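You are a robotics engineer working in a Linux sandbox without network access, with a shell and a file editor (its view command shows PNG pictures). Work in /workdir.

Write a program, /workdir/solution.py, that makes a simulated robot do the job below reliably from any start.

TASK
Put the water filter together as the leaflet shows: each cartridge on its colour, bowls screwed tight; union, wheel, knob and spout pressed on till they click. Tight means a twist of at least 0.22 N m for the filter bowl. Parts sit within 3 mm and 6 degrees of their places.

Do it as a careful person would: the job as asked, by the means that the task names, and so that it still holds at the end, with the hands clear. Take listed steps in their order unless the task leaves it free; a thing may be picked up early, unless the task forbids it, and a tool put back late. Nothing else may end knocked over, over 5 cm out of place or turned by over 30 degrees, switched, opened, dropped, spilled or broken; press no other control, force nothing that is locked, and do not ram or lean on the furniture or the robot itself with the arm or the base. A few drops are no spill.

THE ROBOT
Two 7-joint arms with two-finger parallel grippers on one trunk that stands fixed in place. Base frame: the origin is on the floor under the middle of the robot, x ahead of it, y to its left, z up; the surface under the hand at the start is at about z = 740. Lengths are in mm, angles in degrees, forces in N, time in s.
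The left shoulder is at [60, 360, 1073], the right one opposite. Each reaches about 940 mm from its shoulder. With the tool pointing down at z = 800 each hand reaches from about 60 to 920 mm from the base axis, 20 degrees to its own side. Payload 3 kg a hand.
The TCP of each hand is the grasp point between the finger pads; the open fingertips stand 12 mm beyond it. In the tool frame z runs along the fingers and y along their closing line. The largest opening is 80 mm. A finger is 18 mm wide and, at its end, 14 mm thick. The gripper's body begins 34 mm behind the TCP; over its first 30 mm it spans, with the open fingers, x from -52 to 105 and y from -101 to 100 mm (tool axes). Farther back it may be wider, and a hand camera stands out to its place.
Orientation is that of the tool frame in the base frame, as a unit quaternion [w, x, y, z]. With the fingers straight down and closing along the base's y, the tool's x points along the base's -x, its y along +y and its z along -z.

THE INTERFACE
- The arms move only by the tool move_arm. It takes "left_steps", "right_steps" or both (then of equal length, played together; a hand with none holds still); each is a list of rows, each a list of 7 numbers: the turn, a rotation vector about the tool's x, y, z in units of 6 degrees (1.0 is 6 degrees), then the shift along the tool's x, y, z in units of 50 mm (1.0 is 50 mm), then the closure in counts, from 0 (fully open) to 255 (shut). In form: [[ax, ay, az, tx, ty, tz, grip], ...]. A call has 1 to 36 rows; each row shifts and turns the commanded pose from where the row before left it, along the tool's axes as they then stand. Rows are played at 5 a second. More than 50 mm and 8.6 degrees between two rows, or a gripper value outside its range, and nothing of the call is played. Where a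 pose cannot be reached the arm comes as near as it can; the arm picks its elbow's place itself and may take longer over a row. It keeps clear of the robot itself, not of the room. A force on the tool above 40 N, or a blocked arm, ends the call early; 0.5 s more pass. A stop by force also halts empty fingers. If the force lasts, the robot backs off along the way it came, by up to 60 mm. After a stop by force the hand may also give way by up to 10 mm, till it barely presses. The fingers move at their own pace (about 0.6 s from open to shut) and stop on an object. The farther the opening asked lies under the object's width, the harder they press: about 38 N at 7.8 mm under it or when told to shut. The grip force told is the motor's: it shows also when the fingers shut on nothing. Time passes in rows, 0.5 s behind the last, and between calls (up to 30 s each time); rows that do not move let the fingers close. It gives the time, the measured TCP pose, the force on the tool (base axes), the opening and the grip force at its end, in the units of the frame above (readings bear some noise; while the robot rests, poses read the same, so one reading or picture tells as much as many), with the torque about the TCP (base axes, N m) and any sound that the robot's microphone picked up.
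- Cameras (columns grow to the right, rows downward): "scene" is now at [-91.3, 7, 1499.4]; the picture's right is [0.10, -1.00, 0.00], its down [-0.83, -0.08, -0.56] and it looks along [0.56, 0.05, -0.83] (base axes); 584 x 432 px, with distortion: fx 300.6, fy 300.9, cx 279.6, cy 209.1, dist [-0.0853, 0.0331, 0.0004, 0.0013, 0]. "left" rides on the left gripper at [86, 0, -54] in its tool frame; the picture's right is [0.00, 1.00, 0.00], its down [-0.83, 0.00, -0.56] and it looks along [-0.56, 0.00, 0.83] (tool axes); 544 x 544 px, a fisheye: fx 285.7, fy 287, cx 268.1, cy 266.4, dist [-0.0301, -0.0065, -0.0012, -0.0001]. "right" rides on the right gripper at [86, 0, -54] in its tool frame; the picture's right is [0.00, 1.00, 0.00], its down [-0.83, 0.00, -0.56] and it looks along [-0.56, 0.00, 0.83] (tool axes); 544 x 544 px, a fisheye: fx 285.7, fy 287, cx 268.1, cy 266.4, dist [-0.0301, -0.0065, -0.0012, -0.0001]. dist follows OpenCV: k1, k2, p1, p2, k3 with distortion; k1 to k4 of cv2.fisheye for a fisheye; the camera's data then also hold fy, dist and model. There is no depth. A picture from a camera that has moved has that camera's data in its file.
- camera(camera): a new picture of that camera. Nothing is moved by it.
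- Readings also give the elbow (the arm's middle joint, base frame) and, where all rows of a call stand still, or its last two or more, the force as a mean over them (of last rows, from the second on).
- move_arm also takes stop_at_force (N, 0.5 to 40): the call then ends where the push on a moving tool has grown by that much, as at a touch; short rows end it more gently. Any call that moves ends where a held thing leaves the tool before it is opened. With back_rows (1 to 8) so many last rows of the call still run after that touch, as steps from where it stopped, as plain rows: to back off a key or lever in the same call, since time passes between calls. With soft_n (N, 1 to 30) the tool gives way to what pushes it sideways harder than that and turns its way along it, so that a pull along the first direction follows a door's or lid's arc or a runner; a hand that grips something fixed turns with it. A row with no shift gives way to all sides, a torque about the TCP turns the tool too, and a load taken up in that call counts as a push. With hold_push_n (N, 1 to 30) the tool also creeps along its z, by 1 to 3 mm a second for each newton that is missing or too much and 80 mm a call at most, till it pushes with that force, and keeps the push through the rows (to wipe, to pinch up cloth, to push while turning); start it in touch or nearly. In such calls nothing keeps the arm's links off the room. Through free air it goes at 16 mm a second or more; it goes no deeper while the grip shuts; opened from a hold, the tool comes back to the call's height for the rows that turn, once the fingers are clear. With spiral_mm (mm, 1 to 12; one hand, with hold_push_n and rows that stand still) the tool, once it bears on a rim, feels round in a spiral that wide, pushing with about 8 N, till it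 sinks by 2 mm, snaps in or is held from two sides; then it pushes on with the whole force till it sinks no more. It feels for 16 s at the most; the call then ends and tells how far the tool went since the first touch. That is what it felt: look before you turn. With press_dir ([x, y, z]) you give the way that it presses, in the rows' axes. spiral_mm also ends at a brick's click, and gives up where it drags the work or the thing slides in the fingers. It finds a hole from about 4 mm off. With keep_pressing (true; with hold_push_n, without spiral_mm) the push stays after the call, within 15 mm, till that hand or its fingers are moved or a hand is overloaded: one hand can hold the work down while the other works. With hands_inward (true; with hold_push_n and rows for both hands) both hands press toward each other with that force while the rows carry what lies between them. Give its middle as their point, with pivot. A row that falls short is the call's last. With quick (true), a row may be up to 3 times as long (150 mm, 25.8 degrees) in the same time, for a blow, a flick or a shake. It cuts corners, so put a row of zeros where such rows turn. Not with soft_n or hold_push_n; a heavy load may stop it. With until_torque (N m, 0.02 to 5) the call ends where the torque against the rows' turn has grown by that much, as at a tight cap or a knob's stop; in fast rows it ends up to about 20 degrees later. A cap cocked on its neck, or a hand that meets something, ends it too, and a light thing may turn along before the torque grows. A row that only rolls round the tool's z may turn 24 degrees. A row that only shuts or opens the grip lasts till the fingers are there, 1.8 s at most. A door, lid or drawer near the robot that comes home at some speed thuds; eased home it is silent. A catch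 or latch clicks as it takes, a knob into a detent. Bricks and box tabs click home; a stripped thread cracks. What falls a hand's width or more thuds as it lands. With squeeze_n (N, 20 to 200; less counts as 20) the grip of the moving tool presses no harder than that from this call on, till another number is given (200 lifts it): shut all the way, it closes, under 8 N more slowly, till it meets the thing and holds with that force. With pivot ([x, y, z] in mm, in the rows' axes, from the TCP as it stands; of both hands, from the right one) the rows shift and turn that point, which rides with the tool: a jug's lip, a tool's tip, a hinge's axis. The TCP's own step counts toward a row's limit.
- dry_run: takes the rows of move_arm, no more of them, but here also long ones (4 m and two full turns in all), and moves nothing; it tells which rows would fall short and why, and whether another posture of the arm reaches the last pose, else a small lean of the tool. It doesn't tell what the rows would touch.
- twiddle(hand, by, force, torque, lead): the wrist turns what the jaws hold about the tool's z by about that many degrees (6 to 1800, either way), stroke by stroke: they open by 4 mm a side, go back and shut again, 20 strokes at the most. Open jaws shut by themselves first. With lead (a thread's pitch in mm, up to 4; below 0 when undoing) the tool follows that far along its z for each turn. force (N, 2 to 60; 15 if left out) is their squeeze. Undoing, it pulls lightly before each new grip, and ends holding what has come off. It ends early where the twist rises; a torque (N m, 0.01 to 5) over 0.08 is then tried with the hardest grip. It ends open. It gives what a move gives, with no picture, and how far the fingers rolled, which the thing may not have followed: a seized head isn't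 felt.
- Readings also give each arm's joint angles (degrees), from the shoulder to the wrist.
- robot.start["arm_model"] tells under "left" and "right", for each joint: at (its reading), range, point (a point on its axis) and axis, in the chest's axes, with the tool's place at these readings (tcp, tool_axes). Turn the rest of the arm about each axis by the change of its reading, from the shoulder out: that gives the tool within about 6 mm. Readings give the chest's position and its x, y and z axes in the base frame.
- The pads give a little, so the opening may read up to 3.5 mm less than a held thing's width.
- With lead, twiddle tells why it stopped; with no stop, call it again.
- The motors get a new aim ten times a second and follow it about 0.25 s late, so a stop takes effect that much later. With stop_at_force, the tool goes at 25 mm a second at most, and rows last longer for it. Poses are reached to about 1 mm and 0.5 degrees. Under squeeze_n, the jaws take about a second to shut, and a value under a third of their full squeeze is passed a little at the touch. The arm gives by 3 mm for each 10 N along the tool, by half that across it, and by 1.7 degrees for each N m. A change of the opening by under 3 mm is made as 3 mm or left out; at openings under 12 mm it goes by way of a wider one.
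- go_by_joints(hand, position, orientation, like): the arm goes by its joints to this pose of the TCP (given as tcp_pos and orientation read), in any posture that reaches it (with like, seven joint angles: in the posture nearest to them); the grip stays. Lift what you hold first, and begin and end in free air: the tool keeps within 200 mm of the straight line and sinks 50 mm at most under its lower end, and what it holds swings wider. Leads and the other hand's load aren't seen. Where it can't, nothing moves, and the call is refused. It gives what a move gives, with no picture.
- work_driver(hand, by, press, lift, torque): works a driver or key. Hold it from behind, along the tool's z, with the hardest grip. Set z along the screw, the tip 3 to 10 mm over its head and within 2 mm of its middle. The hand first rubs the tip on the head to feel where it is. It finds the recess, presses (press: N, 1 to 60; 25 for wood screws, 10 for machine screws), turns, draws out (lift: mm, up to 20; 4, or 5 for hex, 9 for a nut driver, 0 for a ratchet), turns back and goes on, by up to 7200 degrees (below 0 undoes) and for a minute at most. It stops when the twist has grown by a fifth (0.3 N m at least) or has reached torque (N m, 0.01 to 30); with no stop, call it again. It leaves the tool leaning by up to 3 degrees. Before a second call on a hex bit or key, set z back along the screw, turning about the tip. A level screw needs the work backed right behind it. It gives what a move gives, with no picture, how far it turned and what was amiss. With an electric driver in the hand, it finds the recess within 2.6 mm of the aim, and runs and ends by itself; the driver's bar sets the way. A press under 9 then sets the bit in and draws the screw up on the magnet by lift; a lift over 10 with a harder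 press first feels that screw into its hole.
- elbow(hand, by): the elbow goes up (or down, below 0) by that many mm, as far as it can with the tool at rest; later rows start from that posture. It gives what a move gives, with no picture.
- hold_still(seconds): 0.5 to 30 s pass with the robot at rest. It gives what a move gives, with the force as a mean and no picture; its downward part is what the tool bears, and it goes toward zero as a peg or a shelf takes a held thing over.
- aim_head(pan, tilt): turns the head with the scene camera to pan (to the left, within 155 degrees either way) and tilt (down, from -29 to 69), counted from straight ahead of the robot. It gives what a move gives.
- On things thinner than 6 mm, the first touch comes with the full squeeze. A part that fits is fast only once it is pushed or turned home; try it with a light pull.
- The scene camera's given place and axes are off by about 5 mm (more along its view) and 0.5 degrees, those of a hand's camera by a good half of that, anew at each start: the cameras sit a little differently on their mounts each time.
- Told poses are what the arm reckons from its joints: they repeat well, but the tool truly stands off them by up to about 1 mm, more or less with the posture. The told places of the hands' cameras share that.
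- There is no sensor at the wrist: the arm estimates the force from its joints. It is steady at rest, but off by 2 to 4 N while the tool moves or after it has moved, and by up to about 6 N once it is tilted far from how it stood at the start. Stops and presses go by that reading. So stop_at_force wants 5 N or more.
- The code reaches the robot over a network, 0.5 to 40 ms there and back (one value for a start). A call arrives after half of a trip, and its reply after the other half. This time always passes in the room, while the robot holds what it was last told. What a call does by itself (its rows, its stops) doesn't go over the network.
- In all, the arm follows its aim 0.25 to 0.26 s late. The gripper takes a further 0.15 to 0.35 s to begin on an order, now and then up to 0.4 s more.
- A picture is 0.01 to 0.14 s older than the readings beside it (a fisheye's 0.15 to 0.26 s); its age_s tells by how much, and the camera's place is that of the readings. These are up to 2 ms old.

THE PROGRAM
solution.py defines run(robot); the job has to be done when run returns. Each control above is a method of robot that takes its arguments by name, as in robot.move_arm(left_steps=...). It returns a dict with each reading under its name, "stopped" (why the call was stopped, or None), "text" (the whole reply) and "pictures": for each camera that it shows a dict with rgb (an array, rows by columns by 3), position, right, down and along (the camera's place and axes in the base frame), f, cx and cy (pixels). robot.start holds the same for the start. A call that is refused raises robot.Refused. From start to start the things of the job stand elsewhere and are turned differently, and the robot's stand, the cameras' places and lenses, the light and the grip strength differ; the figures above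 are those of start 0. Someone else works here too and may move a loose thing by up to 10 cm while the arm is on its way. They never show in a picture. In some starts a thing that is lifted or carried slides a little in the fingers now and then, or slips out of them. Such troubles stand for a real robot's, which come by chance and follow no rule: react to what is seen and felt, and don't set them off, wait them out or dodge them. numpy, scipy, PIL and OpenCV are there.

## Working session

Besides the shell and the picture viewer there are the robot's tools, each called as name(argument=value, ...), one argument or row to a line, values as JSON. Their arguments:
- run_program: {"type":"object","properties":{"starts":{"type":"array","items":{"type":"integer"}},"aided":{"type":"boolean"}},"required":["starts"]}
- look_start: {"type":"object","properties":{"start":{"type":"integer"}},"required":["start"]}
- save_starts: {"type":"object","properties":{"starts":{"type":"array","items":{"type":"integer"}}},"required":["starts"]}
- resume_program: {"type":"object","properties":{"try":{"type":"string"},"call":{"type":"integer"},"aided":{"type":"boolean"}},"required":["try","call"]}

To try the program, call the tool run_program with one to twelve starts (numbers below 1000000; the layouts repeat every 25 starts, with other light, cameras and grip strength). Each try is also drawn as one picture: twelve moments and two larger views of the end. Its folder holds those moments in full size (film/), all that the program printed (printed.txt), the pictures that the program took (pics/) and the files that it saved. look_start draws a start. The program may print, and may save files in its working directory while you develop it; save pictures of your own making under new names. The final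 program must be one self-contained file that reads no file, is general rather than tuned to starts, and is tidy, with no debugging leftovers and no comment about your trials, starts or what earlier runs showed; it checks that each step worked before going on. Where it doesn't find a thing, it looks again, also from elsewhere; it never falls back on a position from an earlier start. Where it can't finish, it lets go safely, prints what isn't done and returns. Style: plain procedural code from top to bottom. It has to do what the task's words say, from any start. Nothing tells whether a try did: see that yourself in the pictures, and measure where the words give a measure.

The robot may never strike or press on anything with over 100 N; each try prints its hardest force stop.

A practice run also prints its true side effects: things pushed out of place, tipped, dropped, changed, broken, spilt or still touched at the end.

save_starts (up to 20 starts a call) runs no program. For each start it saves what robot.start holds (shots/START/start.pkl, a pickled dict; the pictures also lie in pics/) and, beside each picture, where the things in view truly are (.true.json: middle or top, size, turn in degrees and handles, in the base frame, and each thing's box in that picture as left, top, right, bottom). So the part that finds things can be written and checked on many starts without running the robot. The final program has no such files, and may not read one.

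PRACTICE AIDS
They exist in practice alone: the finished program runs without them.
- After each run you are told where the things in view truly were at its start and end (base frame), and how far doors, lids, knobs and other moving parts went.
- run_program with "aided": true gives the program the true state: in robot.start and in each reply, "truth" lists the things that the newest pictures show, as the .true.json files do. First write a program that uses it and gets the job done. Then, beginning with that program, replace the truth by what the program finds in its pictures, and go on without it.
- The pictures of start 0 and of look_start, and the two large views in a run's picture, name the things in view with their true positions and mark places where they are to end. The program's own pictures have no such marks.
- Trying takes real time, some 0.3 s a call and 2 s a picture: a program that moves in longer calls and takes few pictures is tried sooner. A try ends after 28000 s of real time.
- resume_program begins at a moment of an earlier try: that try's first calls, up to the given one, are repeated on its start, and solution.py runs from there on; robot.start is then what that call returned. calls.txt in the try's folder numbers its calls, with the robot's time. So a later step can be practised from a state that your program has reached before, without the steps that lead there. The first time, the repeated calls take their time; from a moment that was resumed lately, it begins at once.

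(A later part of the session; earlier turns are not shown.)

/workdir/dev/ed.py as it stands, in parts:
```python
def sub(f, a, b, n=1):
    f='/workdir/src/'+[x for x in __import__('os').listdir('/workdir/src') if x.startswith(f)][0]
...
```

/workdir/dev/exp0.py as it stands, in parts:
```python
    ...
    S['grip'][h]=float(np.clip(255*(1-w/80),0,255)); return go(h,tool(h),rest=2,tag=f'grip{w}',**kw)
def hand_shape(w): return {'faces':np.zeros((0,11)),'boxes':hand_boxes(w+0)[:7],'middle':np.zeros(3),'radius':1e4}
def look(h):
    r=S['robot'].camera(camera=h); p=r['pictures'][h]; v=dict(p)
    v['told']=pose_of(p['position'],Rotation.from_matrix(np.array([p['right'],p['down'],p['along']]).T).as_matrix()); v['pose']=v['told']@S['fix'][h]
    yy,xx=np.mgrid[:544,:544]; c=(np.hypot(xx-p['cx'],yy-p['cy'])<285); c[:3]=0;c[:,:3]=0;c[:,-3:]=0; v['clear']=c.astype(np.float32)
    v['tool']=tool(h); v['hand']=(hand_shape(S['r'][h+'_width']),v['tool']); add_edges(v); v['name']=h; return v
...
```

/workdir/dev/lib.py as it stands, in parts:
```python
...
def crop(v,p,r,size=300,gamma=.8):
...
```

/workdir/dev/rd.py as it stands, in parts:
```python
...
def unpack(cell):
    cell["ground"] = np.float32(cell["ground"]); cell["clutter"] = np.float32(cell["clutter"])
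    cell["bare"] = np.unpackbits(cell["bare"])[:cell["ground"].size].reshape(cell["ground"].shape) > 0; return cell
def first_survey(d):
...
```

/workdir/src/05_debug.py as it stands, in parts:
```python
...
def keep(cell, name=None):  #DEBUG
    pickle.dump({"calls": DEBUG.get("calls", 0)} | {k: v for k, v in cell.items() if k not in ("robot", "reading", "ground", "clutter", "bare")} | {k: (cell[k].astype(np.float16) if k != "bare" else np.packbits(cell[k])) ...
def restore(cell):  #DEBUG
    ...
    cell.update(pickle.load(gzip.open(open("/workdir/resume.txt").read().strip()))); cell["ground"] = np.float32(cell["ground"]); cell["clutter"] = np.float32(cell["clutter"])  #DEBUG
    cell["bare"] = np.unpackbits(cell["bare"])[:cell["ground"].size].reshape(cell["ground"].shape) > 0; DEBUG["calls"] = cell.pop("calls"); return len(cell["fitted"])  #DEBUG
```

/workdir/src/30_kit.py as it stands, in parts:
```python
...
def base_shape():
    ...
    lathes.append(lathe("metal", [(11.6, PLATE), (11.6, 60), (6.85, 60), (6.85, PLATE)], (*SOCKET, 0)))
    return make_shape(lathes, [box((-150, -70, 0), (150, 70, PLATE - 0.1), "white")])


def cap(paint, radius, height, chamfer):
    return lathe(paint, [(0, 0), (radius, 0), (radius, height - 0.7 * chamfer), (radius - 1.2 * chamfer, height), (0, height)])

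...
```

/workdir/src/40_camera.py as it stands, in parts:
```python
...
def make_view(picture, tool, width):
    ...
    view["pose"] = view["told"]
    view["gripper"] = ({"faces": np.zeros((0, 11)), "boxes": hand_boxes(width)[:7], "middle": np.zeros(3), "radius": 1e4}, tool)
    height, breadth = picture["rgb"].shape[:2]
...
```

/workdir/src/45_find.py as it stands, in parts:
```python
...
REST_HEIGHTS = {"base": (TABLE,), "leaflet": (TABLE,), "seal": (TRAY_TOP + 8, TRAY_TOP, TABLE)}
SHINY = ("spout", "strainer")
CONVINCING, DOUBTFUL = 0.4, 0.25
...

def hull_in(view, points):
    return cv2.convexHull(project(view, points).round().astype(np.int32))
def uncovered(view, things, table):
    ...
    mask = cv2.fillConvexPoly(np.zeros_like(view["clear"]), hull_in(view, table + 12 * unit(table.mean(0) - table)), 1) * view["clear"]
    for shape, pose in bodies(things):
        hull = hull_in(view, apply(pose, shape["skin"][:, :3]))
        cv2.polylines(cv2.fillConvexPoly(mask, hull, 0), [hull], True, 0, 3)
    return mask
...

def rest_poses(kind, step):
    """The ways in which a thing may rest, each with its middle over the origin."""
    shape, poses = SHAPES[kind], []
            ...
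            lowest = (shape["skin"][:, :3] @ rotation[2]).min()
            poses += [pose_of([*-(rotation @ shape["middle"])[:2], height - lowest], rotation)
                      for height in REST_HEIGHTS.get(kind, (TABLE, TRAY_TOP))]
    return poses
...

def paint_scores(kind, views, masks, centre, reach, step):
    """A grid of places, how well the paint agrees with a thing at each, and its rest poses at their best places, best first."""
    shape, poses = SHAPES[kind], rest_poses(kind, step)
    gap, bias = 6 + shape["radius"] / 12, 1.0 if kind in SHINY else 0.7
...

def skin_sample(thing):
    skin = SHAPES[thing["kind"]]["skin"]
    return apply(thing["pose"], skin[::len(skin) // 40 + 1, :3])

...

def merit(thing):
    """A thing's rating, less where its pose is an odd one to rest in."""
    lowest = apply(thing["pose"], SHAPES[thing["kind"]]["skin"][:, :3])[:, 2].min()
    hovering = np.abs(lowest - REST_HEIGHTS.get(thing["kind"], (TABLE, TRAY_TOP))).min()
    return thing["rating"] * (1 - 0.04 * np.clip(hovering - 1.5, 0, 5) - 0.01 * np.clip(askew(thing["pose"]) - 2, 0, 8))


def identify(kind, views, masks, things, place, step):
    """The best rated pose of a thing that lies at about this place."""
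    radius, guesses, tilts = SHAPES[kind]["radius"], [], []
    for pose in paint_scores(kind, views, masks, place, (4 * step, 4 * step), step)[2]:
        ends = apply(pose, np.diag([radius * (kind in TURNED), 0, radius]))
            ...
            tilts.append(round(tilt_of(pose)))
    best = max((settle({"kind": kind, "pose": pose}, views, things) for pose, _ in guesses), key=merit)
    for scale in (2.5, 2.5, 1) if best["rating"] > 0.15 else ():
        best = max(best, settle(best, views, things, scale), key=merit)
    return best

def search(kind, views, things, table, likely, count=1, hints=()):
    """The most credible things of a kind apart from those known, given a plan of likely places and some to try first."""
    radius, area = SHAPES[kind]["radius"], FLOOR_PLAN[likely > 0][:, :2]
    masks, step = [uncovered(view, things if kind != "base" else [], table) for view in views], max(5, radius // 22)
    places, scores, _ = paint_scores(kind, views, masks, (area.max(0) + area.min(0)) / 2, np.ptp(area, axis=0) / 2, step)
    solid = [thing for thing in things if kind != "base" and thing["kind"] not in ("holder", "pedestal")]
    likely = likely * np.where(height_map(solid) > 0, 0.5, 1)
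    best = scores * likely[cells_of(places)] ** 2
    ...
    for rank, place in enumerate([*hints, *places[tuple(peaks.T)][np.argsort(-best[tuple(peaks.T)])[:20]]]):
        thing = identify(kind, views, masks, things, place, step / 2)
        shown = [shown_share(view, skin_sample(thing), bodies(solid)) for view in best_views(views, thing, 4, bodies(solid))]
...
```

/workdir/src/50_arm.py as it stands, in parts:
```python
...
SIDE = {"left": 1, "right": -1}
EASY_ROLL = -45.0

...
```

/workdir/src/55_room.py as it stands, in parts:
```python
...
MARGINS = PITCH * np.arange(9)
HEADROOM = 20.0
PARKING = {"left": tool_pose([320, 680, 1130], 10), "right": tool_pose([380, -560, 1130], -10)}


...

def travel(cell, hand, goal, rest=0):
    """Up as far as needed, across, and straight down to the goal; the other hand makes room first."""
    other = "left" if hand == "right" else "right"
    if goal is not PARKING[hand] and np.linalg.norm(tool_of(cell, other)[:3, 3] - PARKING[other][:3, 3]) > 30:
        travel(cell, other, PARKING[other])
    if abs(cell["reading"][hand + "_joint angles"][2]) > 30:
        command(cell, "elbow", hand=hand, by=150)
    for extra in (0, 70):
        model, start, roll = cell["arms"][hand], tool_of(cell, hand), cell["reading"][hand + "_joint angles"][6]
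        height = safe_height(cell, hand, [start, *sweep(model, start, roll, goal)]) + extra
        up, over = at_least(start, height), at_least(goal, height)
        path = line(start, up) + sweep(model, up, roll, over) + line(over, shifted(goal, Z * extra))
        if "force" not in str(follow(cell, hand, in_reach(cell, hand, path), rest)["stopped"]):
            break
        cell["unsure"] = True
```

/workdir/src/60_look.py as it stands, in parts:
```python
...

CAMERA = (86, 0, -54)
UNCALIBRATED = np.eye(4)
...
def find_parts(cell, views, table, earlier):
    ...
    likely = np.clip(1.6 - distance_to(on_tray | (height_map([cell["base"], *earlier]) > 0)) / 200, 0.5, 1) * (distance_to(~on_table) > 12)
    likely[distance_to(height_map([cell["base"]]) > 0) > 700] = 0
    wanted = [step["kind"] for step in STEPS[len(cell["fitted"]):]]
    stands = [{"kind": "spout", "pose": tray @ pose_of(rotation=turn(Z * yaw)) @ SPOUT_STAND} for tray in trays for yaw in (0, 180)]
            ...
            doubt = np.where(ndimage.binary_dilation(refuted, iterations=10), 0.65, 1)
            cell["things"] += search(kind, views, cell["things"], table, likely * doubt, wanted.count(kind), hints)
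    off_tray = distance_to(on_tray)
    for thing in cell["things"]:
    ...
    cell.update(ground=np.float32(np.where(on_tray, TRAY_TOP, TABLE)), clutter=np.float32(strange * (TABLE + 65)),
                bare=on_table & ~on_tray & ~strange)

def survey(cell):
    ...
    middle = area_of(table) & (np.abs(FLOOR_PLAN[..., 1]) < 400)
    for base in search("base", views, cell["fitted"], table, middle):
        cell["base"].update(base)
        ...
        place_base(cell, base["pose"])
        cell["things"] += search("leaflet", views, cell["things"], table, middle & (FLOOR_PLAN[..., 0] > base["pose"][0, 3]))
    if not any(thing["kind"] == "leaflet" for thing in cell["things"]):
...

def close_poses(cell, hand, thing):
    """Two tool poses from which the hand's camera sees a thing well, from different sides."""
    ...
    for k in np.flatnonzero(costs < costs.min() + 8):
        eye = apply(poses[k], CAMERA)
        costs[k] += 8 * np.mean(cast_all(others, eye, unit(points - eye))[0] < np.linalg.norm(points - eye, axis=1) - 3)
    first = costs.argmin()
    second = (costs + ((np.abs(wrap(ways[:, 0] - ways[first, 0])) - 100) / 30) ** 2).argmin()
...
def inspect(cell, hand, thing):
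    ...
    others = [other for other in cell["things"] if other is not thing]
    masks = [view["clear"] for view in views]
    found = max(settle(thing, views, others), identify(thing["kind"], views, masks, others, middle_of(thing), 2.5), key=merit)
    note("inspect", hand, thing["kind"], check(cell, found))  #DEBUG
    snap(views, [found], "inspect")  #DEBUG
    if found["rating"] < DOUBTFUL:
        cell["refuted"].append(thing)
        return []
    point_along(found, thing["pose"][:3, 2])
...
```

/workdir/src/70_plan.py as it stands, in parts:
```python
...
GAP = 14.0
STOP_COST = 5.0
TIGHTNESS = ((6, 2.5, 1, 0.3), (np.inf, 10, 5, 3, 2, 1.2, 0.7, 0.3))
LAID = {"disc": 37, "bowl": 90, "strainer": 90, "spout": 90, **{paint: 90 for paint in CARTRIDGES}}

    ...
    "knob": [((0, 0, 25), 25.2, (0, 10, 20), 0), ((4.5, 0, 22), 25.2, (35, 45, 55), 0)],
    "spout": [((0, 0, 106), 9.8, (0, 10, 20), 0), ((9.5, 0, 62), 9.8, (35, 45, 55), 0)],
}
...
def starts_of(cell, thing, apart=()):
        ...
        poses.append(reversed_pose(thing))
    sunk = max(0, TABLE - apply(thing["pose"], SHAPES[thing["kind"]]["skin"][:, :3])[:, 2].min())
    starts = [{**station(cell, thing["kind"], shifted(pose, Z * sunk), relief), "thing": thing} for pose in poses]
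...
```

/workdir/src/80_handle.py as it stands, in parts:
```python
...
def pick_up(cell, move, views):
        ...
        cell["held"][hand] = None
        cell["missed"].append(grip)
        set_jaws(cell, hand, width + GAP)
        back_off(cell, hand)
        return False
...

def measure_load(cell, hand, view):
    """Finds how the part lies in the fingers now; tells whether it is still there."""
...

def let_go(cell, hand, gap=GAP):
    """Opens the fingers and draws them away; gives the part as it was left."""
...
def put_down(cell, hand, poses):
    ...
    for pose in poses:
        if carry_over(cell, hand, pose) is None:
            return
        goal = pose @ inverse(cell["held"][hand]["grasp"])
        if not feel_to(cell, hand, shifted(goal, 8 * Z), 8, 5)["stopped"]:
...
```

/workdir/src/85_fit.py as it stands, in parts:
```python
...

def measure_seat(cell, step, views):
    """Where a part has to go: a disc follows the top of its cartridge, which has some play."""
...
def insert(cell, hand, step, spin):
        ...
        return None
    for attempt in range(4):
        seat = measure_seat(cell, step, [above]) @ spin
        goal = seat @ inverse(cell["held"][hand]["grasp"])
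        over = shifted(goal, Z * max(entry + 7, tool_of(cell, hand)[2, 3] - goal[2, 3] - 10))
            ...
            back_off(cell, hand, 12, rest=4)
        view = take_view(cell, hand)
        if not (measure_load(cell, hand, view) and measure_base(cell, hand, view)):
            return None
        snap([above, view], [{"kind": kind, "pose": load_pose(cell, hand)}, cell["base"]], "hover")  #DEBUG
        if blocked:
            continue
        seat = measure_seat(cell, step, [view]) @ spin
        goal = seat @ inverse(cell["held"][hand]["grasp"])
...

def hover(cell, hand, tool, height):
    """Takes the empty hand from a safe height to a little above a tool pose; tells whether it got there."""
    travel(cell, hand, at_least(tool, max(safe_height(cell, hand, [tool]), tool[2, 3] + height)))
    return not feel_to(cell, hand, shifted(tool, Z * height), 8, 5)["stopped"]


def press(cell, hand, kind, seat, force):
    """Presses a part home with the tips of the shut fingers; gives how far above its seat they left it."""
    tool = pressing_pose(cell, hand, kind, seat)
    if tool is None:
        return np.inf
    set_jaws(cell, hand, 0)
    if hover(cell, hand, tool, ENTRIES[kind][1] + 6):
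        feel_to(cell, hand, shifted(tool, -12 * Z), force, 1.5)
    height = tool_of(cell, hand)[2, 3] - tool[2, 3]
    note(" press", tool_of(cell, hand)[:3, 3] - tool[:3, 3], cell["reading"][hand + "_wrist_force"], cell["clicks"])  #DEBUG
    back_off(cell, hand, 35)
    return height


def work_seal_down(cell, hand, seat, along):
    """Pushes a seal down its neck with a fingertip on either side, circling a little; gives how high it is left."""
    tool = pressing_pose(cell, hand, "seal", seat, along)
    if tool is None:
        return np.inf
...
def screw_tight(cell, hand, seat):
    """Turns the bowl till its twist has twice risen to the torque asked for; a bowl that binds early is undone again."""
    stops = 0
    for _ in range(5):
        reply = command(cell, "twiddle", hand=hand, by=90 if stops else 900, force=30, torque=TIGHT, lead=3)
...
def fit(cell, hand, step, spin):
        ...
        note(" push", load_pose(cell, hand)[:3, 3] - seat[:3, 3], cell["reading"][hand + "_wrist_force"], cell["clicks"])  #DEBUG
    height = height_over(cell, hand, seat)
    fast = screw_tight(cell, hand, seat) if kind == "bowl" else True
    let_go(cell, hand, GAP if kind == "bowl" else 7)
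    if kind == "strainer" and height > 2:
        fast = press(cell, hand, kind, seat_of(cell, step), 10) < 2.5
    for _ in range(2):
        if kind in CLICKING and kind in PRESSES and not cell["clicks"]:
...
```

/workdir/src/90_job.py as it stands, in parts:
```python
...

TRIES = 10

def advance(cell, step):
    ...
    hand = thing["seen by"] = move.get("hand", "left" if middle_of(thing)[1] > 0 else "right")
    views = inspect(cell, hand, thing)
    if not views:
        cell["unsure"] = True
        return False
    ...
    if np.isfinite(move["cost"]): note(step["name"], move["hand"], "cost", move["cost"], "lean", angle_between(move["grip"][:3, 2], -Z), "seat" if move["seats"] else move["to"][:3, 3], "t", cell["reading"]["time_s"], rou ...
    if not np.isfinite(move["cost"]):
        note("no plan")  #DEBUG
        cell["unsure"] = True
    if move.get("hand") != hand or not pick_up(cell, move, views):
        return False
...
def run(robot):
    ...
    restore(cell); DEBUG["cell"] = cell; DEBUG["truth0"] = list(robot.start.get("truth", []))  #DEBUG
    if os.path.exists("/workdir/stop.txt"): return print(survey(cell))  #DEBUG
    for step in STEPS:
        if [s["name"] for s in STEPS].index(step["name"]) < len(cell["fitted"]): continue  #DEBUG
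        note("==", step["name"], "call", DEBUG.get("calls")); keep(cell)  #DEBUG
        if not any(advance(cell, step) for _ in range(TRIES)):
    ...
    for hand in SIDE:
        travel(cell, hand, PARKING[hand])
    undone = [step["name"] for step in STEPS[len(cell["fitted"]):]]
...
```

```bash
cd /workdir && cp -r src /tmp/src_035 && cd dev && cat > /tmp/e1.py <<'E'
from ed import sub
# ---- finding: floors
sub('45','''def rest_poses(kind, step):
    """The ways in which a thing may rest, each with its middle over the origin."""''','''def floors_of(kind):
    return REST_HEIGHTS.get(kind, (TABLE, TRAY_TOP))


def rest_poses(kind, floors, step):
    """The ways in which a thing may rest on floors of these heights, each with its middle over the origin."""''')
sub('45','''            poses += [pose_of([*-(rotation @ shape["middle"])[:2], height - lowest], rotation)
                      for height in REST_HEIGHTS.get(kind, (TABLE, TRAY_TOP))]''','''            poses += [pose_of([*-(rotation @ shape["middle"])[:2], floor - lowest], rotation) for floor in floors]''')
sub('45','def paint_scores(kind, views, masks, centre, reach, step):','def paint_scores(kind, floors, views, masks, centre, reach, step):')
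sub('45','SHAPES[kind], rest_poses(kind, step)','SHAPES[kind], rest_poses(kind, floors, step)')
sub('45','''def merit(thing):
    """A thing's rating, less where its pose is an odd one to rest in."""
    lowest = apply(thing["pose"], SHAPES[thing["kind"]]["skin"][:, :3])[:, 2].min()
    hovering = np.abs(lowest - REST_HEIGHTS.get(thing["kind"], (TABLE, TRAY_TOP))).min()
    return thing["rating"] * (1 - 0.04 * np.clip(hovering - 1.5, 0, 5) - 0.01 * np.clip(askew(thing["pose"]) - 2, 0, 8))


def identify(kind, views, masks, things, place, step):''','''def most_credible(guesses, floors):
    """The best rated guess at a thing, with less for a pose that is an odd one to rest in."""
    merits = []
    for thing in guesses:
        hovering = np.abs(skin_of(thing)[:, 2].min() - floors).min()
        odd = 0.06 * np.clip(hovering - 1.5, 0, 6) + 0.01 * np.clip(askew(thing["pose"]) - 2, 0, 8) + 0.15 * (tilt_of(thing["pose"]) > 150)
        merits.append(thing["rating"] * (1 - odd))
    return guesses[np.argmax(merits)]


def identify(kind, floors, views, masks, things, place, step):''')
sub('45','paint_scores(kind, views, masks, place, (4','paint_scores(kind, floors, views, masks, place, (4')
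sub('45','''    best = max((settle({"kind": kind, "pose": pose}, views, things) for pose, _ in guesses), key=merit)''','''    best = most_credible([settle({"kind": kind, "pose": pose}, views, things) for pose, _ in guesses], floors)''')
sub('45','''max(best, settle(best, views, things, scale), key=merit)''','''most_credible([best, settle(best, views, things, scale)], floors)''')
sub('45','''def search(kind, views, things, table, likely, count=1, hints=()):''','''def search(kind, floors, views, things, table, likely, count=1, hints=()):''')
sub('45','''    masks, step = [uncovered(view, things if kind != "base" else [], table) for view in views], max(5, radius // 22)
    places, scores, _ = paint_scores(kind, views, masks, (area.max(0) + area.min(0)) / 2, np.ptp(area, axis=0) / 2, step)
    solid = [thing for thing in things if kind != "base" and thing["kind"] not in ("holder", "pedestal")]
''','''    covering = [thing for thing in things if kind != "base" and (thing["kind"] != "base" or floors != ON_BASE)]
    masks, step = [uncovered(view, covering, table) for view in views], max(5, radius // 22)
    places, scores, _ = paint_scores(kind, floors, views, masks, (area.max(0) + area.min(0)) / 2, np.ptp(area, axis=0) / 2, step)
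    solid = [thing for thing in covering if thing["kind"] not in ("holder", "pedestal")]
''')
sub('45','identify(kind, views, masks, things, place, step / 2)','identify(kind, floors, views, masks, things, place, step / 2)')
sub('45','''SHINY = (''','''ON_BASE = (TABLE + PLATE, TABLE + PLATE + 9, TABLE + PLATE + 18)
SHINY = (''')
sub('45','''def skin_sample(thing):
    skin = SHAPES[thing["kind"]]["skin"]
    return apply(thing["pose"], skin[::len(skin) // 40 + 1, :3])''','''def skin_sample(thing):
    skin = skin_of(thing)
    return skin[::len(skin) // 40 + 1]''')
sub('45','''def hull_in(''','''def skin_of(thing):
    return apply(thing["pose"], SHAPES[thing["kind"]]["skin"][:, :3])


def hull_in(''')
sub('45','''    for shape, pose in bodies(things):
        hull = hull_in(view, apply(pose, shape["skin"][:, :3]))''','''    for thing in things:
        hull = hull_in(view, skin_of(thing))''')
sub('55','''    for shape, pose in bodies(things):
        points = apply(pose, shape["skin"][:, :3])
''','''    for points in map(skin_of, things):
''')
sub('70','''apply(thing["pose"], SHAPES[thing["kind"]]["skin"][:, :3])[:, 2].min())''','''skin_of(thing)[:, 2].min())''')
sub('60','search("base", views,','search("base", floors_of("base"), views,')
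sub('60','''        cell["things"] += search("leaflet", views, cell["things"], table, middle & (FLOOR_PLAN[..., 0] > base["pose"][0, 3]))''',
'''        beyond = middle & (FLOOR_PLAN[..., 0] > base["pose"][0, 3])
        cell["things"] += search("leaflet", floors_of("leaflet"), views, cell["things"], table, beyond)''')
sub('60','''            cell["things"] += search(kind, views, cell["things"], table, likely * doubt, wanted.count(kind), hints)
''','''            count = wanted.count(kind)
            found = search(kind, floors_of(kind), views, cell["things"], table, likely * doubt, count, hints)
            if cell["surveys"] > 1 and kind == wanted[0] and sum(thing["credit"] > CONVINCING for thing in found) < count:
                found += search(kind, ON_BASE, views, cell["things"], table, 0.9 * doubt * (off_base < 10))
            cell["things"] += sorted(found, key=lambda thing: -thing["credit"])[:count]
''')
sub('60','''    likely[distance_to(height_map([cell["base"]]) > 0) > 700] = 0
''','''    off_base = distance_to(height_map([cell["base"]]) > 0)
    likely[off_base > 700] = 0
''')
sub('60','''    masks = [view["clear"] for view in views]
    found = max(settle(thing, views, others), identify(thing["kind"], views, masks, others, middle_of(thing), 2.5), key=merit)
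''','''    masks, lowest = [view["clear"] for view in views], skin_of(thing)[:, 2].min()
    floors = floors_of(thing["kind"]) if lowest < TRAY_TOP + 14 else (lowest,)
    afresh = identify(thing["kind"], floors, views, masks, others, middle_of(thing), 2.5)
    found = most_credible([settle(thing, views, others), afresh], floors)
''')
# ---- travel split, arm skins
sub('55','''def travel(cell, hand, goal, rest=0):
    """Up as far as needed, across, and straight down to the goal; the other hand makes room first."""
    other = "left" if hand == "right" else "right"
    if goal is not PARKING[hand] and np.linalg.norm(tool_of(cell, other)[:3, 3] - PARKING[other][:3, 3]) > 30:
        travel(cell, other, PARKING[other])
    if abs(cell["reading"][hand + "_joint angles"][2]) > 30:
        command(cell, "elbow", hand=hand, by=150)
    for extra in (0, 70):
        model, start, roll = cell["arms"][hand], tool_of(cell, hand), cell["reading"][hand + "_joint angles"][6]
        height = safe_height(cell, hand, [start, *sweep(model, start, roll, goal)]) + extra
        up, over = at_least(start, height), at_least(goal, height)
        path = line(start, up) + sweep(model, up, roll, over) + line(over, shifted(goal, Z * extra))
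        if "force" not in str(follow(cell, hand, in_reach(cell, hand, path), rest)["stopped"]):
            break
        cell["unsure"] = True
''','''def route(cell, hand, goal, extra=0):
    """A path up as far as needed, across, and straight down to the goal."""
    model, start, roll = cell["arms"][hand], tool_of(cell, hand), cell["reading"][hand + "_joint angles"][6]
    height = safe_height(cell, hand, [start, *sweep(model, start, roll, goal)]) + extra
    up, over = at_least(start, height), at_least(goal, height)
    return in_reach(cell, hand, line(start, up) + sweep(model, up, roll, over) + line(over, shifted(goal, Z * extra)))


def take_route(cell, hand, goal, rest=0):
    """Takes a hand to the goal; after a knock it keeps higher, and the room has to be surveyed again."""
    if abs(cell["reading"][hand + "_joint angles"][2]) > 30:
        command(cell, "elbow", hand=hand, by=150)
    for extra in (0, 70):
        if "force" not in str(follow(cell, hand, route(cell, hand, goal, extra), rest)["stopped"]):
            break
        cell["unsure"] = True


def park(cell, hand):
    if np.linalg.norm(tool_of(cell, hand)[:3, 3] - PARKING[hand][:3, 3]) > 30:
        take_route(cell, hand, PARKING[hand])


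def travel(cell, hand, goal, rest=0):
    park(cell, OTHER[hand])
    take_route(cell, hand, goal, rest)


def arm_skins(cell, hand, poses):
    """For each tool pose, points on the open hand and round the forearm."""
    joints, skin = postures(cell["arms"][hand], poses)[2], np.vstack(hand_skin(80, 80))[::5]
    links = np.concatenate([np.linspace(joints[:, a], joints[:, b], 12, axis=1) for a, b in ((3, 4), (4, 6))], 1)
    round_links = (links[:, :, None] + 75 * np.vstack([np.eye(3), -np.eye(3)])).reshape(len(poses), -1, 3)
    return [np.vstack([apply(pose, skin), own]) for pose, own in zip(poses, round_links)]


def near_arm(cell, hand, poses, other_arm):
    """For each tool pose, whether the arm would come close to the other one, which is given as a tree of points."""
    return np.array([other_arm.query(skin, distance_upper_bound=ELBOWROOM)[0].min() < ELBOWROOM for skin in arm_skins(cell, hand, poses)])
''')
sub('55','HEADROOM = 20.0\n','HEADROOM = 20.0\nELBOWROOM = 38.0\n')
sub('50','EASY_ROLL = ','OTHER = {"left": "right", "right": "left"}\nEASY_ROLL = ')
sub('90','travel(cell, hand, PARKING[hand])','park(cell, hand)')
sub('40','''({"faces": np.zeros((0, 11)), "boxes": hand_boxes(width)[:7], "middle": np.zeros(3), "radius": 1e4}, tool)''','''(hand_shape(width, 7), tool)''')
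open('/workdir/src/30_kit.py','a').write('''

def hand_shape(width, count=None):
    return {"faces": np.zeros((0, 11)), "boxes": hand_boxes(width)[:count], "middle": np.zeros(3), "radius": 1e4}
''')
sub('30','''"white")]



def hand_shape''','''"white")]


def hand_shape''') if '\n\n\n\ndef hand_shape' in open('/workdir/src/30_kit.py').read() else 0
# ---- hidden share helper
sub('60','''        eye = apply(poses[k], CAMERA)
        costs[k] += 8 * np.mean(cast_all(others, eye, unit(points - eye))[0] < np.linalg.norm(points - eye, axis=1) - 3)
''','''        costs[k] += 8 * hidden_share(poses[k], points, others)
''')
sub('60','''def close_poses(''','''def hidden_share(tool, points, others):
    """The share of some points that other things would hide from the camera of a hand at this pose."""
    eye = apply(tool, CAMERA)
    return np.mean(cast_all(others, eye, unit(points - eye))[0] < np.linalg.norm(points - eye, axis=1) - 3)


def close_poses(''')
sub('60','CAMERA = (86, 0, -54)','CAMERA = np.array([86, 0, -54])')
# ---- load
s=open('/workdir/src/80_handle.py').read()
a=s.index('def measure_load'); b=s.index('def let_go')
s=s[:a]+'''def watch_load(cell, hand, pose):
    """Brings the other hand's camera to where it will see the load at this pose from the side; tells whether it could."""
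    other, load = OTHER[hand], cell["held"][hand]
    tool, foot = pose @ inverse(load["grasp"]), apply(pose, [0, 0, 10])
    ways = np.array(list(itertools.product(range(0, 360, 15), (0, -12, -24), (250, 290, 340, 400, 480))))
    poses = np.array([tool_pose(foot, yaw, tilt) @ pose_of(-CAMERA - distance * turn(Y * -42) @ Z) for yaw, tilt, distance in ways])
    across = np.linalg.norm(np.cross(unit(poses[:, :3] @ [*CAMERA, 1] - foot), unit(apply(tool, CAMERA) - foot)), axis=1)
    costs = ways[:, 2] / (50 * across + 1) + postures(cell["arms"][other], poses)[1]
    costs[clearances(relief_of(cell), poses, np.vstack(hand_skin(80, 80)), HEADROOM) < MARGINS[-2]] = np.inf
    arm = cKDTree(np.vstack(arm_skins(cell, hand, line(shifted(tool, -35 * Z), at_least(tool_of(cell, hand), tool[2, 3] + 30), 25))))
    costs[near_arm(cell, other, poses, arm)] = np.inf
    skin = skin_of({"kind": load["kind"], "pose": pose})
    points = RANDOM.permutation(skin[skin[:, 2] < foot[2] + 30])[:40]
    points, hiding = np.vstack([points, points[:20] - 25 * Z]), [(hand_shape(load["width"]), tool), *bodies(cell["things"][1:])]
    for k in np.flatnonzero(costs < costs.min() + 12):
        costs[k] += 12 * hidden_share(poses[k], points, hiding)
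    for k in np.argsort(costs)[:12]:
        if np.isfinite(costs[k]) and not near_arm(cell, other, route(cell, other, poses[k]), arm).any():
            note(" watch", ways[k], costs[k], across[k], hidden_share(poses[k], points, hiding))  #DEBUG
            cell["opening"][other] = 80
            take_route(cell, other, poses[k])
            return True
    note(" no watch", costs.min())  #DEBUG
    return False


def side_view(cell, hand):
    """The other hand's picture, with its pose corrected so that the base stands where this hand saw it."""
    view, load, base = take_view(cell, OTHER[hand]), cell["held"][hand], cell["base"]["pose"]
    hiding = [(hand_shape(load["width"]), tool_of(cell, hand)), (SHAPES[load["kind"]], load_pose(cell, hand)), *bodies(cell["things"][1:])]
    pose, matched = fit_pose(SHAPES["base"], base, [view], freedoms((1, 1, 1), (0, 0, 0.2)), hiding)
    note("  side", (pose - base)[:3, 3], round(matched, 2))  #DEBUG
    if matched > DOUBTFUL:
        view["pose"] = base @ inverse(pose) @ view["pose"]
    return view


def measure_load(cell, hand, views):
    """Finds how the part lies in the fingers now. The hand's own camera alone can only tell of a large slide."""
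    load, tool = cell["held"][hand], tool_of(cell, hand)
    kind, shape, pose = load["kind"], SHAPES[load["kind"]], load_pose(cell, hand)
    others = [(hand_shape(load["width"]), tool), *bodies(cell["things"])]
    level = np.column_stack([np.cross(tool[:3, 1], way_out(tool)), tool[:3, 1], way_out(tool)])
    spin = freedoms(tilt=(0, 0, 2 * (kind in KEYED)), axes=pose[:3, :3]).reshape(-1, 6)
    near, far = (np.vstack([freedoms(*doubt, level), spin]) for doubt in (((0.8, 0.6, 0.6), (0.6, 1, 0)), ((2.5, 0.6, 2.5), (1, 4, 0))))
    kept = fit_pose(shape, pose, views, near, others)
    slides = [nudged(pose, np.r_[-drop * Z, swing * level[:, 1]], tool[:3, 3]) for drop in (0, 6) for swing in (0, -10, 10)]
    slid = max((fit_pose(shape, guess, views, far, others) for guess in slides), key=lambda fit: fit[1])
    slid = refine_pose(shape, slid[0], views, near, others)
    for fit in (kept, slid): note("  load", (fit[0] - pose)[:3, 3] @ level, turn_vector(fit[0][:3, :3] @ pose[:3, :3].T) @ level, round(fit[1], 2))  #DEBUG
    if slid[1] > kept[1] + (0.04 if len(views) > 1 else 0.25):
        load["grasp"] = inverse(tool) @ slid[0]
    elif len(views) > 1:
        load["grasp"] = inverse(tool) @ kept[0]
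    note("  load is", check(cell, {"kind": kind, "pose": load_pose(cell, hand)}), "w", cell["reading"][hand + "_width"])  #DEBUG


def carry_over(cell, hand, pose):
    """Takes the load to a safe height over this pose; gives a picture from there, or None if the part is lost."""
    view = view_from(cell, hand, pose @ inverse(cell["held"][hand]["grasp"]))
    return view if holds(cell, hand) else None


'''+s[b:]
open('/workdir/src/80_handle.py','w').write(s)
sub('80','''        if carry_over(cell, hand, pose) is None:
            return
''','''        view = carry_over(cell, hand, pose)
        if view is None:
            return
        measure_load(cell, hand, [view])
''')
sub('85','''    for attempt in range(4):
        seat = measure_seat(cell, step, [above]) @ spin
''','''    watched = watch_load(cell, hand, shifted(seat_of(cell, step) @ spin, Z * (entry + 7)))
    for attempt in range(4):
        seat = measure_seat(cell, step, [above]) @ spin
''')
sub('85','''        view = take_view(cell, hand)
        if not (measure_load(cell, hand, view) and measure_base(cell, hand, view)):
            return None
        snap([above, view], [''','''        views = [take_view(cell, hand)]
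        if not (holds(cell, hand) and measure_base(cell, hand, views[0])):
            return None
        views += [side_view(cell, hand)] if watched else []
        measure_load(cell, hand, views)
        snap(views, [''')
sub('85','measure_seat(cell, step, [view])','measure_seat(cell, step, views)')
sub('85','''    stops = 0
''','''    park(cell, OTHER[hand])
    stops = 0
''')
sub('85','''    if kind == "strainer" and height > 2:
        fast = press(cell, hand, kind, seat_of(cell, step), 10) < 2.5
''','''    if kind == "strainer":
        height = press(cell, hand, kind, seat_of(cell, step), 10)
        fast = abs(height) < 3
        if height < -3:
            cell["unsure"] = True
            return False
''')
sub('85','''    height = height_over(cell, hand, seat)
    fast = screw''','''    fast = screw''')
E
python /tmp/e1.py && cat t_plan.py && grep -h " press" ../runs/03*/log.txt
```

```text
Traceback (most recent call last):
  File "/tmp/e1.py", line 1, in <module>
    from ed import sub
ModuleNotFoundError: No module named 'ed'
```

```bash
cd /workdir/dev && export PYTHONPATH=/workdir/dev && python /tmp/e1.py && cat t_plan.py t_survey.py && grep -h " press" ../runs/03*/log.txt; tail -8 ../src/30_kit.py
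```

```text
                      box((27, -8, -100), (80, 8, -68), "black"), box((-46, -46, -270), (46, 46, -100), "white"),
                      box((-85, -85, -162), (0, 0, -116), "white")]




def hand_shape(width, count=None):
    return {"faces": np.zeros((0, 11)), "boxes": hand_boxes(width)[:count], "middle": np.zeros(3), "radius": 1e4}Traceback (most recent call last):
  File "/tmp/e1.py", line 152, in <module>
    sub('30','''"white")]
    ~~~^^^^^^^^^^^^^^^^^^
    
    
    ...<4 lines>...
    
    
    def hand_shape''') if '\n\n\n\ndef hand_shape' in open('/workdir/src/30_kit.py').read() else 0
    ^^^^^^^^^^^^^^^^^^
  File "/workdir/dev/ed.py", line 3, in sub
    s=open(f).read(); assert s.count(a)>=1, (f,a); open(f,'w').write(s.replace(a,b) if n==0 else s.replace(a,b,n))
                             ^^^^^^^^^^^^^
AssertionError: ('/workdir/src/30_kit.py', '"white")]\n\n\n\ndef hand_shape')
```

```bash
cd /workdir && rm -rf src && cp -r /tmp/src_035 src && python - <<'E'
s=open('/tmp/e1.py').read()
a=s.index("sub('30','''\"white\")]"); b=s.index("# ---- hidden share")
s=s[:a]+s[b:]
s=s.replace("open('/workdir/src/30_kit.py','a').write('''\n","_k=open('/workdir/src/30_kit.py').read().rstrip()\nopen('/workdir/src/30_kit.py','w').write(_k+'''\n\n")
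open('/tmp/e1.py','w').write(s)
E
cd dev && export PYTHONPATH=/workdir/dev && python /tmp/e1.py && cat t_plan.py t_survey.py && grep -h " press" ../runs/03*/log.txt; tail -6 ../src/30_kit.py
```

```text
from rd import *
d=sys.argv[1].split('/')[-1]
f='Offline' if os.path.exists(f'/workdir/runs/{d}/cellOffline.pkl.gz') else 'S1'
cell=unpack(cellof(d,f)); cell.setdefault('missed',[])
def show(m,kind):
    if not np.isfinite(m['cost']): return 'NONE'
    t=m['from']@m['grip']; return f"{m['hand'][0]}{m['cost']:.0f} L{angle_between(m['grip'][:3,2],-Z):.0f}"+('' if m['seats'] else f" t{tilt_of(m['to']):.0f}")
t0=time.time(); res=[]
for step in STEPS:
    out=[]; kind=step['kind']; seat=cell['base']['pose']@step['seat']
    for k in range(4):
        c=[t for t in cell['things'] if t['kind']==kind and 'seat' not in t]
        if not c: out.append('MISSING'); t={'kind':kind}; cell['things'].append(t); break
        m=plan_move(cell,c,seat); out.append(show(m,kind))
        t=m.get('thing',c[0]); t['pose']=m.get('to',t['pose'])
        if not np.isfinite(m['cost']) or m['seats']: break
    t['pose']=seat; t['seat']=step['seat']
    if len(out)>1 or m['cost']>9 or 'MISSING' in out: res.append(step['name']+': '+', '.join(out))
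print(d,round(time.time()-t0),' | '.join(res))
# offline first survey from a run's pictures
from rd import *
import lib, resource
d=sys.argv[1].split('/')[-1]
def note(*a): print(*[str(x).replace("'","") for x in a],flush=True)
lib.note=note
def mem(): return f"[{time.time()-t0:.0f}s {resource.getrusage(0).ru_maxrss//1000}MB]"
t0=time.time(); V=first_survey(d); H=V[:8]; print('==',d,mem())
st=pickle.load(open(f'/workdir/shots/{int(d.split("start")[1])%25}/start.pkl','rb'))
cell={'reading':{'truth':truth_of(d)},'arms':arm_models(st),'fitted':[],'refuted':[],'missed':[],'base':{'seat':np.eye(4)}}; DEBUG['cell']=cell
table=find_table(H); middle=area_of(table)&(np.abs(FLOOR_PLAN[...,1])<400)
base=search('base',H,cell['fitted'],table,middle)[0]; cell['base'].update(base); cell['things']=[cell['base']]; place_base(cell,base['pose'])
cell['things']+=search('leaflet',H,cell['things'],table,middle&(FLOOR_PLAN[...,0]>base['pose'][0,3]))
print(mem()); find_parts(cell,V,find_table(V),[]); print(mem())
os.chdir('/workdir/runs/'+d); keep(cell,'Offline')
 press [ 1.   0.1 -8.2] [1.4, 0.1, 5.3] 0
 press [ 0.5 -1.   2. ] [-1.3, 1.1, 2.9] 1
                      box((27, -8, -100), (80, 8, -68), "black"), box((-46, -46, -270), (46, 46, -100), "white"),
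                      box((-85, -85, -162), (0, 0, -116), "white")]


def hand_shape(width, count=None):
    return {"faces": np.zeros((0, 11)), "boxes": hand_boxes(width)[:count], "middle": np.zeros(3), "radius": 1e4}
```

```bash
cd /workdir/dev && export PYTHONPATH=/workdir/dev && cat > /tmp/e2.py <<'E'
from ed import sub
s=open('/workdir/src/70_plan.py').read().rstrip()
s+='''


def plan_nudge(cell, thing):
    """The cheapest push with the shut fingers that brings a part out into the open."""
    skin, middle, whole, without = skin_of(thing), middle_of(thing), relief_of(cell), relief_of(cell, [thing])
    room = np.minimum(distance_to((without[0] > TRAY_TOP + 15) | ~cell["table"]), 110)
    grips, widths, _, _ = grips_of([((0, 0, 0), 0, (0, 20, 40), 0)])
    best = {"cost": np.inf}
    for way in (turn(Z * angle) @ X for angle in range(0, 360, 20)):
        clashes = [np.mean(without[0][cells_of(skin + share * NUDGE * way)] > skin[:, 2] + 2) for share in (0, 1 / 3, 2 / 3, 1)]
        cost = 150 * (max(clashes) - clashes[0]) - (room[cells_of(middle + NUDGE * way)] - room[cells_of(middle)]) / 3
        lane = skin[np.abs((skin - middle) @ np.cross(Z, way)) < 8]
        start = lane[(lane @ way).argmin()] - 20 * way
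        start[2] = 17 + cell["ground"][cells_of(np.linspace(start, start + (NUDGE + 6) * way, 9))].max()
        if cost < min(best["cost"], 5):
            tools = pose_of(start) @ grips
            first = tool_costs(cell, tools, np.full(grips.shape[:2], cost), widths, whole, 0)
            last = tool_costs(cell, pose_of((NUDGE + 6) * way) @ tools, np.minimum(*first.values()) * 0, widths, without, 0)
            for hand in SIDE:
                costs = first[hand] + last[hand]
                if costs.min() < best["cost"]:
                    best = {"cost": costs.min(), "hand": hand, "tool": tools.reshape(-1, 4, 4)[costs.argmin()], "way": way}
    return best
'''
s=s.replace("np.minimum(*first.values()) * 0","np.zeros(grips.shape[:2])")
open('/workdir/src/70_plan.py','w').write(s)
sub('70','STOP_COST = 5.0\n','STOP_COST = 5.0\nNUDGE = 40.0\n')
sub('70','''((9.5, 0, 62), 9.8, (35, 45, 55), 0)],''','''((9.5, 0, 62), 9.8, (35, 45, 55), 0), ((9, 0, 62), 9.8, (70, 90), 2)],''')
sub('60','''                bare=on_table & ~on_tray & ~strange)''','''                table=on_table, bare=on_table & ~on_tray & ~strange)''')
s=open('/workdir/src/80_handle.py').read().rstrip()
s+='''


def hover(cell, hand, tool, height):
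    """Takes the empty hand from a safe height to a little above a tool pose; tells whether it got there."""
    travel(cell, hand, at_least(tool, max(safe_height(cell, hand, [tool]), tool[2, 3] + height)))
    return not feel_to(cell, hand, shifted(tool, Z * height), 8, 5)["stopped"]


def nudge(cell, thing):
    """Pushes a part that no grip reaches a little way into the open; tells whether it could."""
    push = plan_nudge(cell, thing)
    note(" nudge", push["cost"], push.get("way"))  #DEBUG
    if not np.isfinite(push["cost"]):
        return False
    hand = push["hand"]
    set_jaws(cell, hand, 0)
    if hover(cell, hand, push["tool"], 0):
        feel_to(cell, hand, shifted(push["tool"], (NUDGE + 6) * push["way"]), 10, 4)
    pushed = max(0, (tool_of(cell, hand) - push["tool"])[:3, 3] @ push["way"] - 6)
    thing["pose"] = shifted(thing["pose"], pushed * push["way"])
    back_off(cell, hand, 45)
    return pushed > 0
'''
open('/workdir/src/80_handle.py','w').write(s)
s=open('/workdir/src/85_fit.py').read()
a=s.index('def hover('); b=s.index('def press(')
open('/workdir/src/85_fit.py','w').write(s[:a]+s[b:])
sub('90','''    if not np.isfinite(move["cost"]):
        note("no plan")  #DEBUG
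        cell["unsure"] = True
''','''    if not np.isfinite(move["cost"]) and not nudge(cell, thing):
        cell["unsure"] = True
''')
sub('80','''        cell["missed"].append(grip)
''','''        cell["missed"].append(grip)
        thing["misses"] = thing.get("misses", 0) + 1
''')
sub('90','''    views = inspect(cell, hand, thing)
    if not views:
''','''    views = inspect(cell, hand, thing) if thing.get("misses", 0) < 3 else []
    if not views:
        cell["refuted"].append(thing)
''')
sub('60','''        cell["refuted"].append(thing)
''','')
sub('90','TRIES = 10','TRIES = 12')
sub('90','''    if os.path.exists("/workdir/stop.txt"): return print(survey(cell))  #DEBUG
''','')
sub('90','''        note("==", step''','''        if os.path.exists("/workdir/stop.txt") and step["name"] == open("/workdir/stop.txt").read().strip(): keep(cell); return  #DEBUG
        note("==", step''')
sub('05','''"ground", "clutter", "bare")} | {k: (cell[k].astype(np.float16) if k != "bare" else np.packbits(cell[k])) for k in ("ground", "clutter", "bare") if k in cell}''','''"ground", "clutter", "bare")} | {k: (cell[k].astype(np.float16) if k != "bare" else np.packbits(cell[k])) for k in ("ground", "clutter", "bare") if k in cell}''')
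sub('05','''DEBUG["calls"] = cell.pop("calls");''','''DEBUG["calls"] = cell.pop("calls"); cell.setdefault("table", ndimage.binary_fill_holes(ndimage.binary_closing(cell["bare"] | (cell["ground"] > TABLE), iterations=5)));''')
E
python /tmp/e2.py && python - <<'E'
import re
s=open('/workdir/dev/rd.py').read()
s=s.replace("> 0; return cell","> 0; cell.setdefault('table', ndimage.binary_fill_holes(ndimage.binary_closing(cell['bare'] | (cell['ground'] > TABLE), iterations=5))); return cell")
open('/workdir/dev/rd.py','w').write(s)
s=open('/workdir/dev/t_survey.py').read()
s=s.replace("search('base',H","search('base',floors_of('base'),H").replace("search('leaflet',H","search('leaflet',floors_of('leaflet'),H").replace("'missed':[],","'missed':[],'surveys':1,")
open('/workdir/dev/t_survey.py','w').write(s)
s=open('/workdir/dev/t_plan.py').read()
s=s.replace("""        t=m.get('thing',c[0])""","""        if not np.isfinite(m['cost']):
            p=plan_nudge(cell,c[0]); out.append(f"nudge{p['cost']:.0f} {p.get('way',Z).round(1)}")
            if np.isfinite(p['cost']): c[0]['pose']=shifted(c[0]['pose'],NUDGE*p['way']); t=c[0]; continue
        t=m.get('thing',c[0])""")
open('/workdir/dev/t_plan.py','w').write(s)
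E
cat > t_x.py <<'E'
from rd import *
cell=unpack(cellof('035_start38','S3')); t=[t for t in cell['things'] if t['kind']=='spout'][0]; seat=seat_of(cell,STEPS[-1])
for k in range(3):
    t0=time.time(); m=plan_move(cell,[t],seat); print(m['cost'],m.get('hand'),m.get('seats'),m.get('to',seat)[:3,3], time.time()-t0)
    if np.isfinite(m['cost']):
        t['pose']=m['to']
        if m['seats']: break
    else:
        t0=time.time(); p=plan_nudge(cell,t); print('nudge',p['cost'],p.get('way'),time.time()-t0)
        if not np.isfinite(p['cost']): break
        t['pose']=shifted(t['pose'],NUDGE*p['way'])
E
OMP_NUM_THREADS=1 python t_x.py & sh p2.sh t_plan.py ../runs/033_start37; wait
```

```text
Traceback (most recent call last):
  File "/workdir/dev/t_plan.py", line 1, in <module>
    from rd import *
  File "/workdir/dev/rd.py", line 1, in <module>
    from lib import *
  File "/workdir/dev/lib.py", line 5, in <module>
    exec(compile(open(_f).read(), _f, 'exec'), globals())
    ~~~~^^^^^^^^^^^^^^^^^^^^^^^^^^^^^^^^^^^^^^^^^^^^^^^^^
  File "/workdir/src/10_geometry.py", line 4, in <module>
    import cv2
ModuleNotFoundError: No module named 'cv2'Traceback (most recent call last):
  File "/workdir/dev/t_x.py", line 1, in <module>
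    from rd import *
  File "/workdir/dev/rd.py", line 1, in <module>
    from lib import *
  File "/workdir/dev/lib.py", line 5, in <module>
    exec(compile(open(_f).read(), _f, 'exec'), globals())
    ~~~~^^^^^^^^^^^^^^^^^^^^^^^^^^^^^^^^^^^^^^^^^^^^^^^^^
  File "/workdir/src/10_geometry.py", line 4, in <module>
    import cv2
ModuleNotFoundError: No module named 'cv2'
```

```bash
cd /workdir/dev; OMP_NUM_THREADS=1 python t_x.py & cd /workdir/dev; sh p2.sh t_plan.py ../runs/033_start37; wait
```

```text
inf None None [623.18354191 -24.48269117 780.47004118] 1.0295155048370361
nudge 6.551863312831369 [-0.17364818 -0.98480775  0.        ] 0.33087849617004395
inf None None [623.18354191 -24.48269117 780.47004118] 0.9053962230682373
nudge 4.044702483860362 [-0.17364818 -0.98480775  0.        ] 0.36786389350891113
inf None None [623.18354191 -24.48269117 780.47004118] 0.9849979877471924
nudge -2.6042504349103206 [ 0.17364818 -0.98480775  0.        ] 0.5537450313568115
033_start37 16 cream cartridge: l16 L60 t0, r2 L0 | black cartridge: l19 L90 t90, l12 L45 | disc 3: NONE, nudgeinf [0. 0. 1.] | bowl 1: r14 L50 t0, r2 L0 | bowl 2: r14 L50 t0, r2 L0 | bowl 3: r13 L40 t0, r2 L0 | union: r9 L20
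```

```bash
cd /workdir/dev && cat > t_x.py <<'E'
from rd import *
cell=unpack(cellof('035_start38','S3')); t=[t for t in cell['things'] if t['kind']=='spout'][0]; seat=seat_of(cell,STEPS[-1])
print(pstr(t['pose']), t['pose'][:3,1].round(2)); g,w,l,_=grips_of(GRIPS['spout']); print(l)
print('nofoul',[SPINS[~r].tolist() for r in self_fouls('spout')])
G=station(cell,'spout',seat,relief_of(cell),seat=True)
for h in SIDE: print('seat',h,[(int(l[i]),SPINS[np.isfinite(r)].tolist()) for i,r in enumerate(G[h]) if np.isfinite(r).any() and abs(l[i])>25])
t['pose']=shifted(t['pose'],[-10,-130,0]); S=starts_of(cell,t)[0]
for h in SIDE: print('start',h,[(int(l[i]),SPINS[np.isfinite(r)].tolist()) for i,r in enumerate(S[h]) if np.isfinite(r).any()])
cell=unpack(cellof('033_start37','Offline'))
print(pstr(cell['base']['pose']))
for t in cell['things']: print(t['kind'],middle_of(t).round(),round(tilt_of(t['pose'])),t['pose'][:3,2].round(1),end='; ')
V=first_survey('033_start37'); d=[t for t in cell['things'] if t['kind']=='disc' and tilt_of(t['pose'])>20][0]
mosaic([crop(v,middle_of(d),160,400) for v in best_views(V,d,2)],2,'/tmp/m.png')
E
python t_x.py
```

```text
[712.83  39.74 752.15] z=[-0.03  -0.998 -0.05 ] yaw=96.01 [ 1.   -0.03 -0.01]
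[  0.  10. -10.  20. -20.  35. -35.  45. -45.  55. -55.  70. -70.  90. -90.]
nofoul [[90, 270], [90, 270], [90, 270], [90, 270, 285], [90, 105, 270], [0, 15, 30, 45, 60, 75, 90, 105, 120, 135, 150, 165, 180], [225, 240, 255, 270, 285, 300, 315], [0, 15, 30, 45, 60, 75, 90, 105, 120, 135, 150, 165, 180], [0, 180, 195, 210, 225, 240, 255, 270, 285, 300, 315, 330, 345], [0, 15, 30, 45, 60, 75, 90, 105, 120, 135, 150, 165, 180, 195, 345], [0, 15, 165, 180, 195, 210, 225, 240, 255, 270, 285, 300, 315, 330, 345], [0, 15, 30, 45, 60, 75, 90, 105, 120, 135, 150, 165, 180, 195, 345], [0, 15, 165, 180, 195, 210, 225, 240, 255, 270, 285, 300, 315, 330, 345], [0, 15, 30, 45, 60, 75, 90, 105, 120, 135, 150, 165, 180, 195, 210, 225, 240, 255, 270, 285, 300, 315, 330, 345], [0, 15, 30, 45, 60, 120, 135, 150, 165, 180, 195, 210, 225, 240, 255, 270, 285, 300, 315, 330, 345]]
seat left [(35, [0, 15]), (-45, [195])]
seat right [(35, [0, 15])]
start left []
start right [(-45, [0]), (-55, [0]), (70, [180]), (-70, [0]), (90, [180]), (-90, [0])]
[326.97 -39.33 739.39] z=[0. 0. 1.] yaw=-77.57
base [327. -39. 770.] 0 [0. 0. 1.]; leaflet [714. -50. 872.] 60 [-0.9  0.1  0.5]; bowl [ 421. -474.  775.] 84 [0.8 0.6 0.1]; bowl [ 548. -473.  775.] 100 [ 0.  -1.  -0.2]; bowl [ 432. -381.  776.] 90 [-0.2  1.  -0. ]; orange [522. 391. 791.] 0 [ 0. -0.  1.]; union [276. 243. 763.] 2 [0. 0. 1.]; cream [305. 466. 759.] 90 [ 0.1 -1.  -0. ]; black [663. 388. 759.] 90 [-1.  -0.1  0. ]; seal [465. 214. 757.] 0 [-0.  0.  1.]; seal [550. 214. 757.] 1 [-0.  0.  1.]; seal [380. 214. 757.] 0 [ 0. -0.  1.]; wheel [ 358. -335.  759.] 7 [-0.   0.1  1. ]; knob [ 282. -327.  759.] 2 [-0.  0.  1.]; disc [281. 153. 751.] 35 [-0.6  0.   0.8]; disc [402. 313. 760.] 35 [0.4 0.4 0.8]; disc [575. 281. 759.] 1 [ 0. -0.  1.]; holder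 [310. 226. 755.] 0 [0. 0. 1.]; pedestal [380. 214. 754.] 0 [0. 0. 1.]; pedestal [465. 214. 754.] 0 [0. 0. 1.]; pedestal [550. 214. 754.] 0 [0. 0. 1.]; holder [380. 292. 755.] 0 [0. 0. 1.]; holder [465. 292. 755.] 0 [0. 0. 1.]; holder [550. 292. 755.] 0 [0. 0. 1.]; spout [ 346. -394.  813.] 1 [-0. -0.  1.]; strainer [343. 156. 757.] 2 [-0. -0.  1.]; 
```

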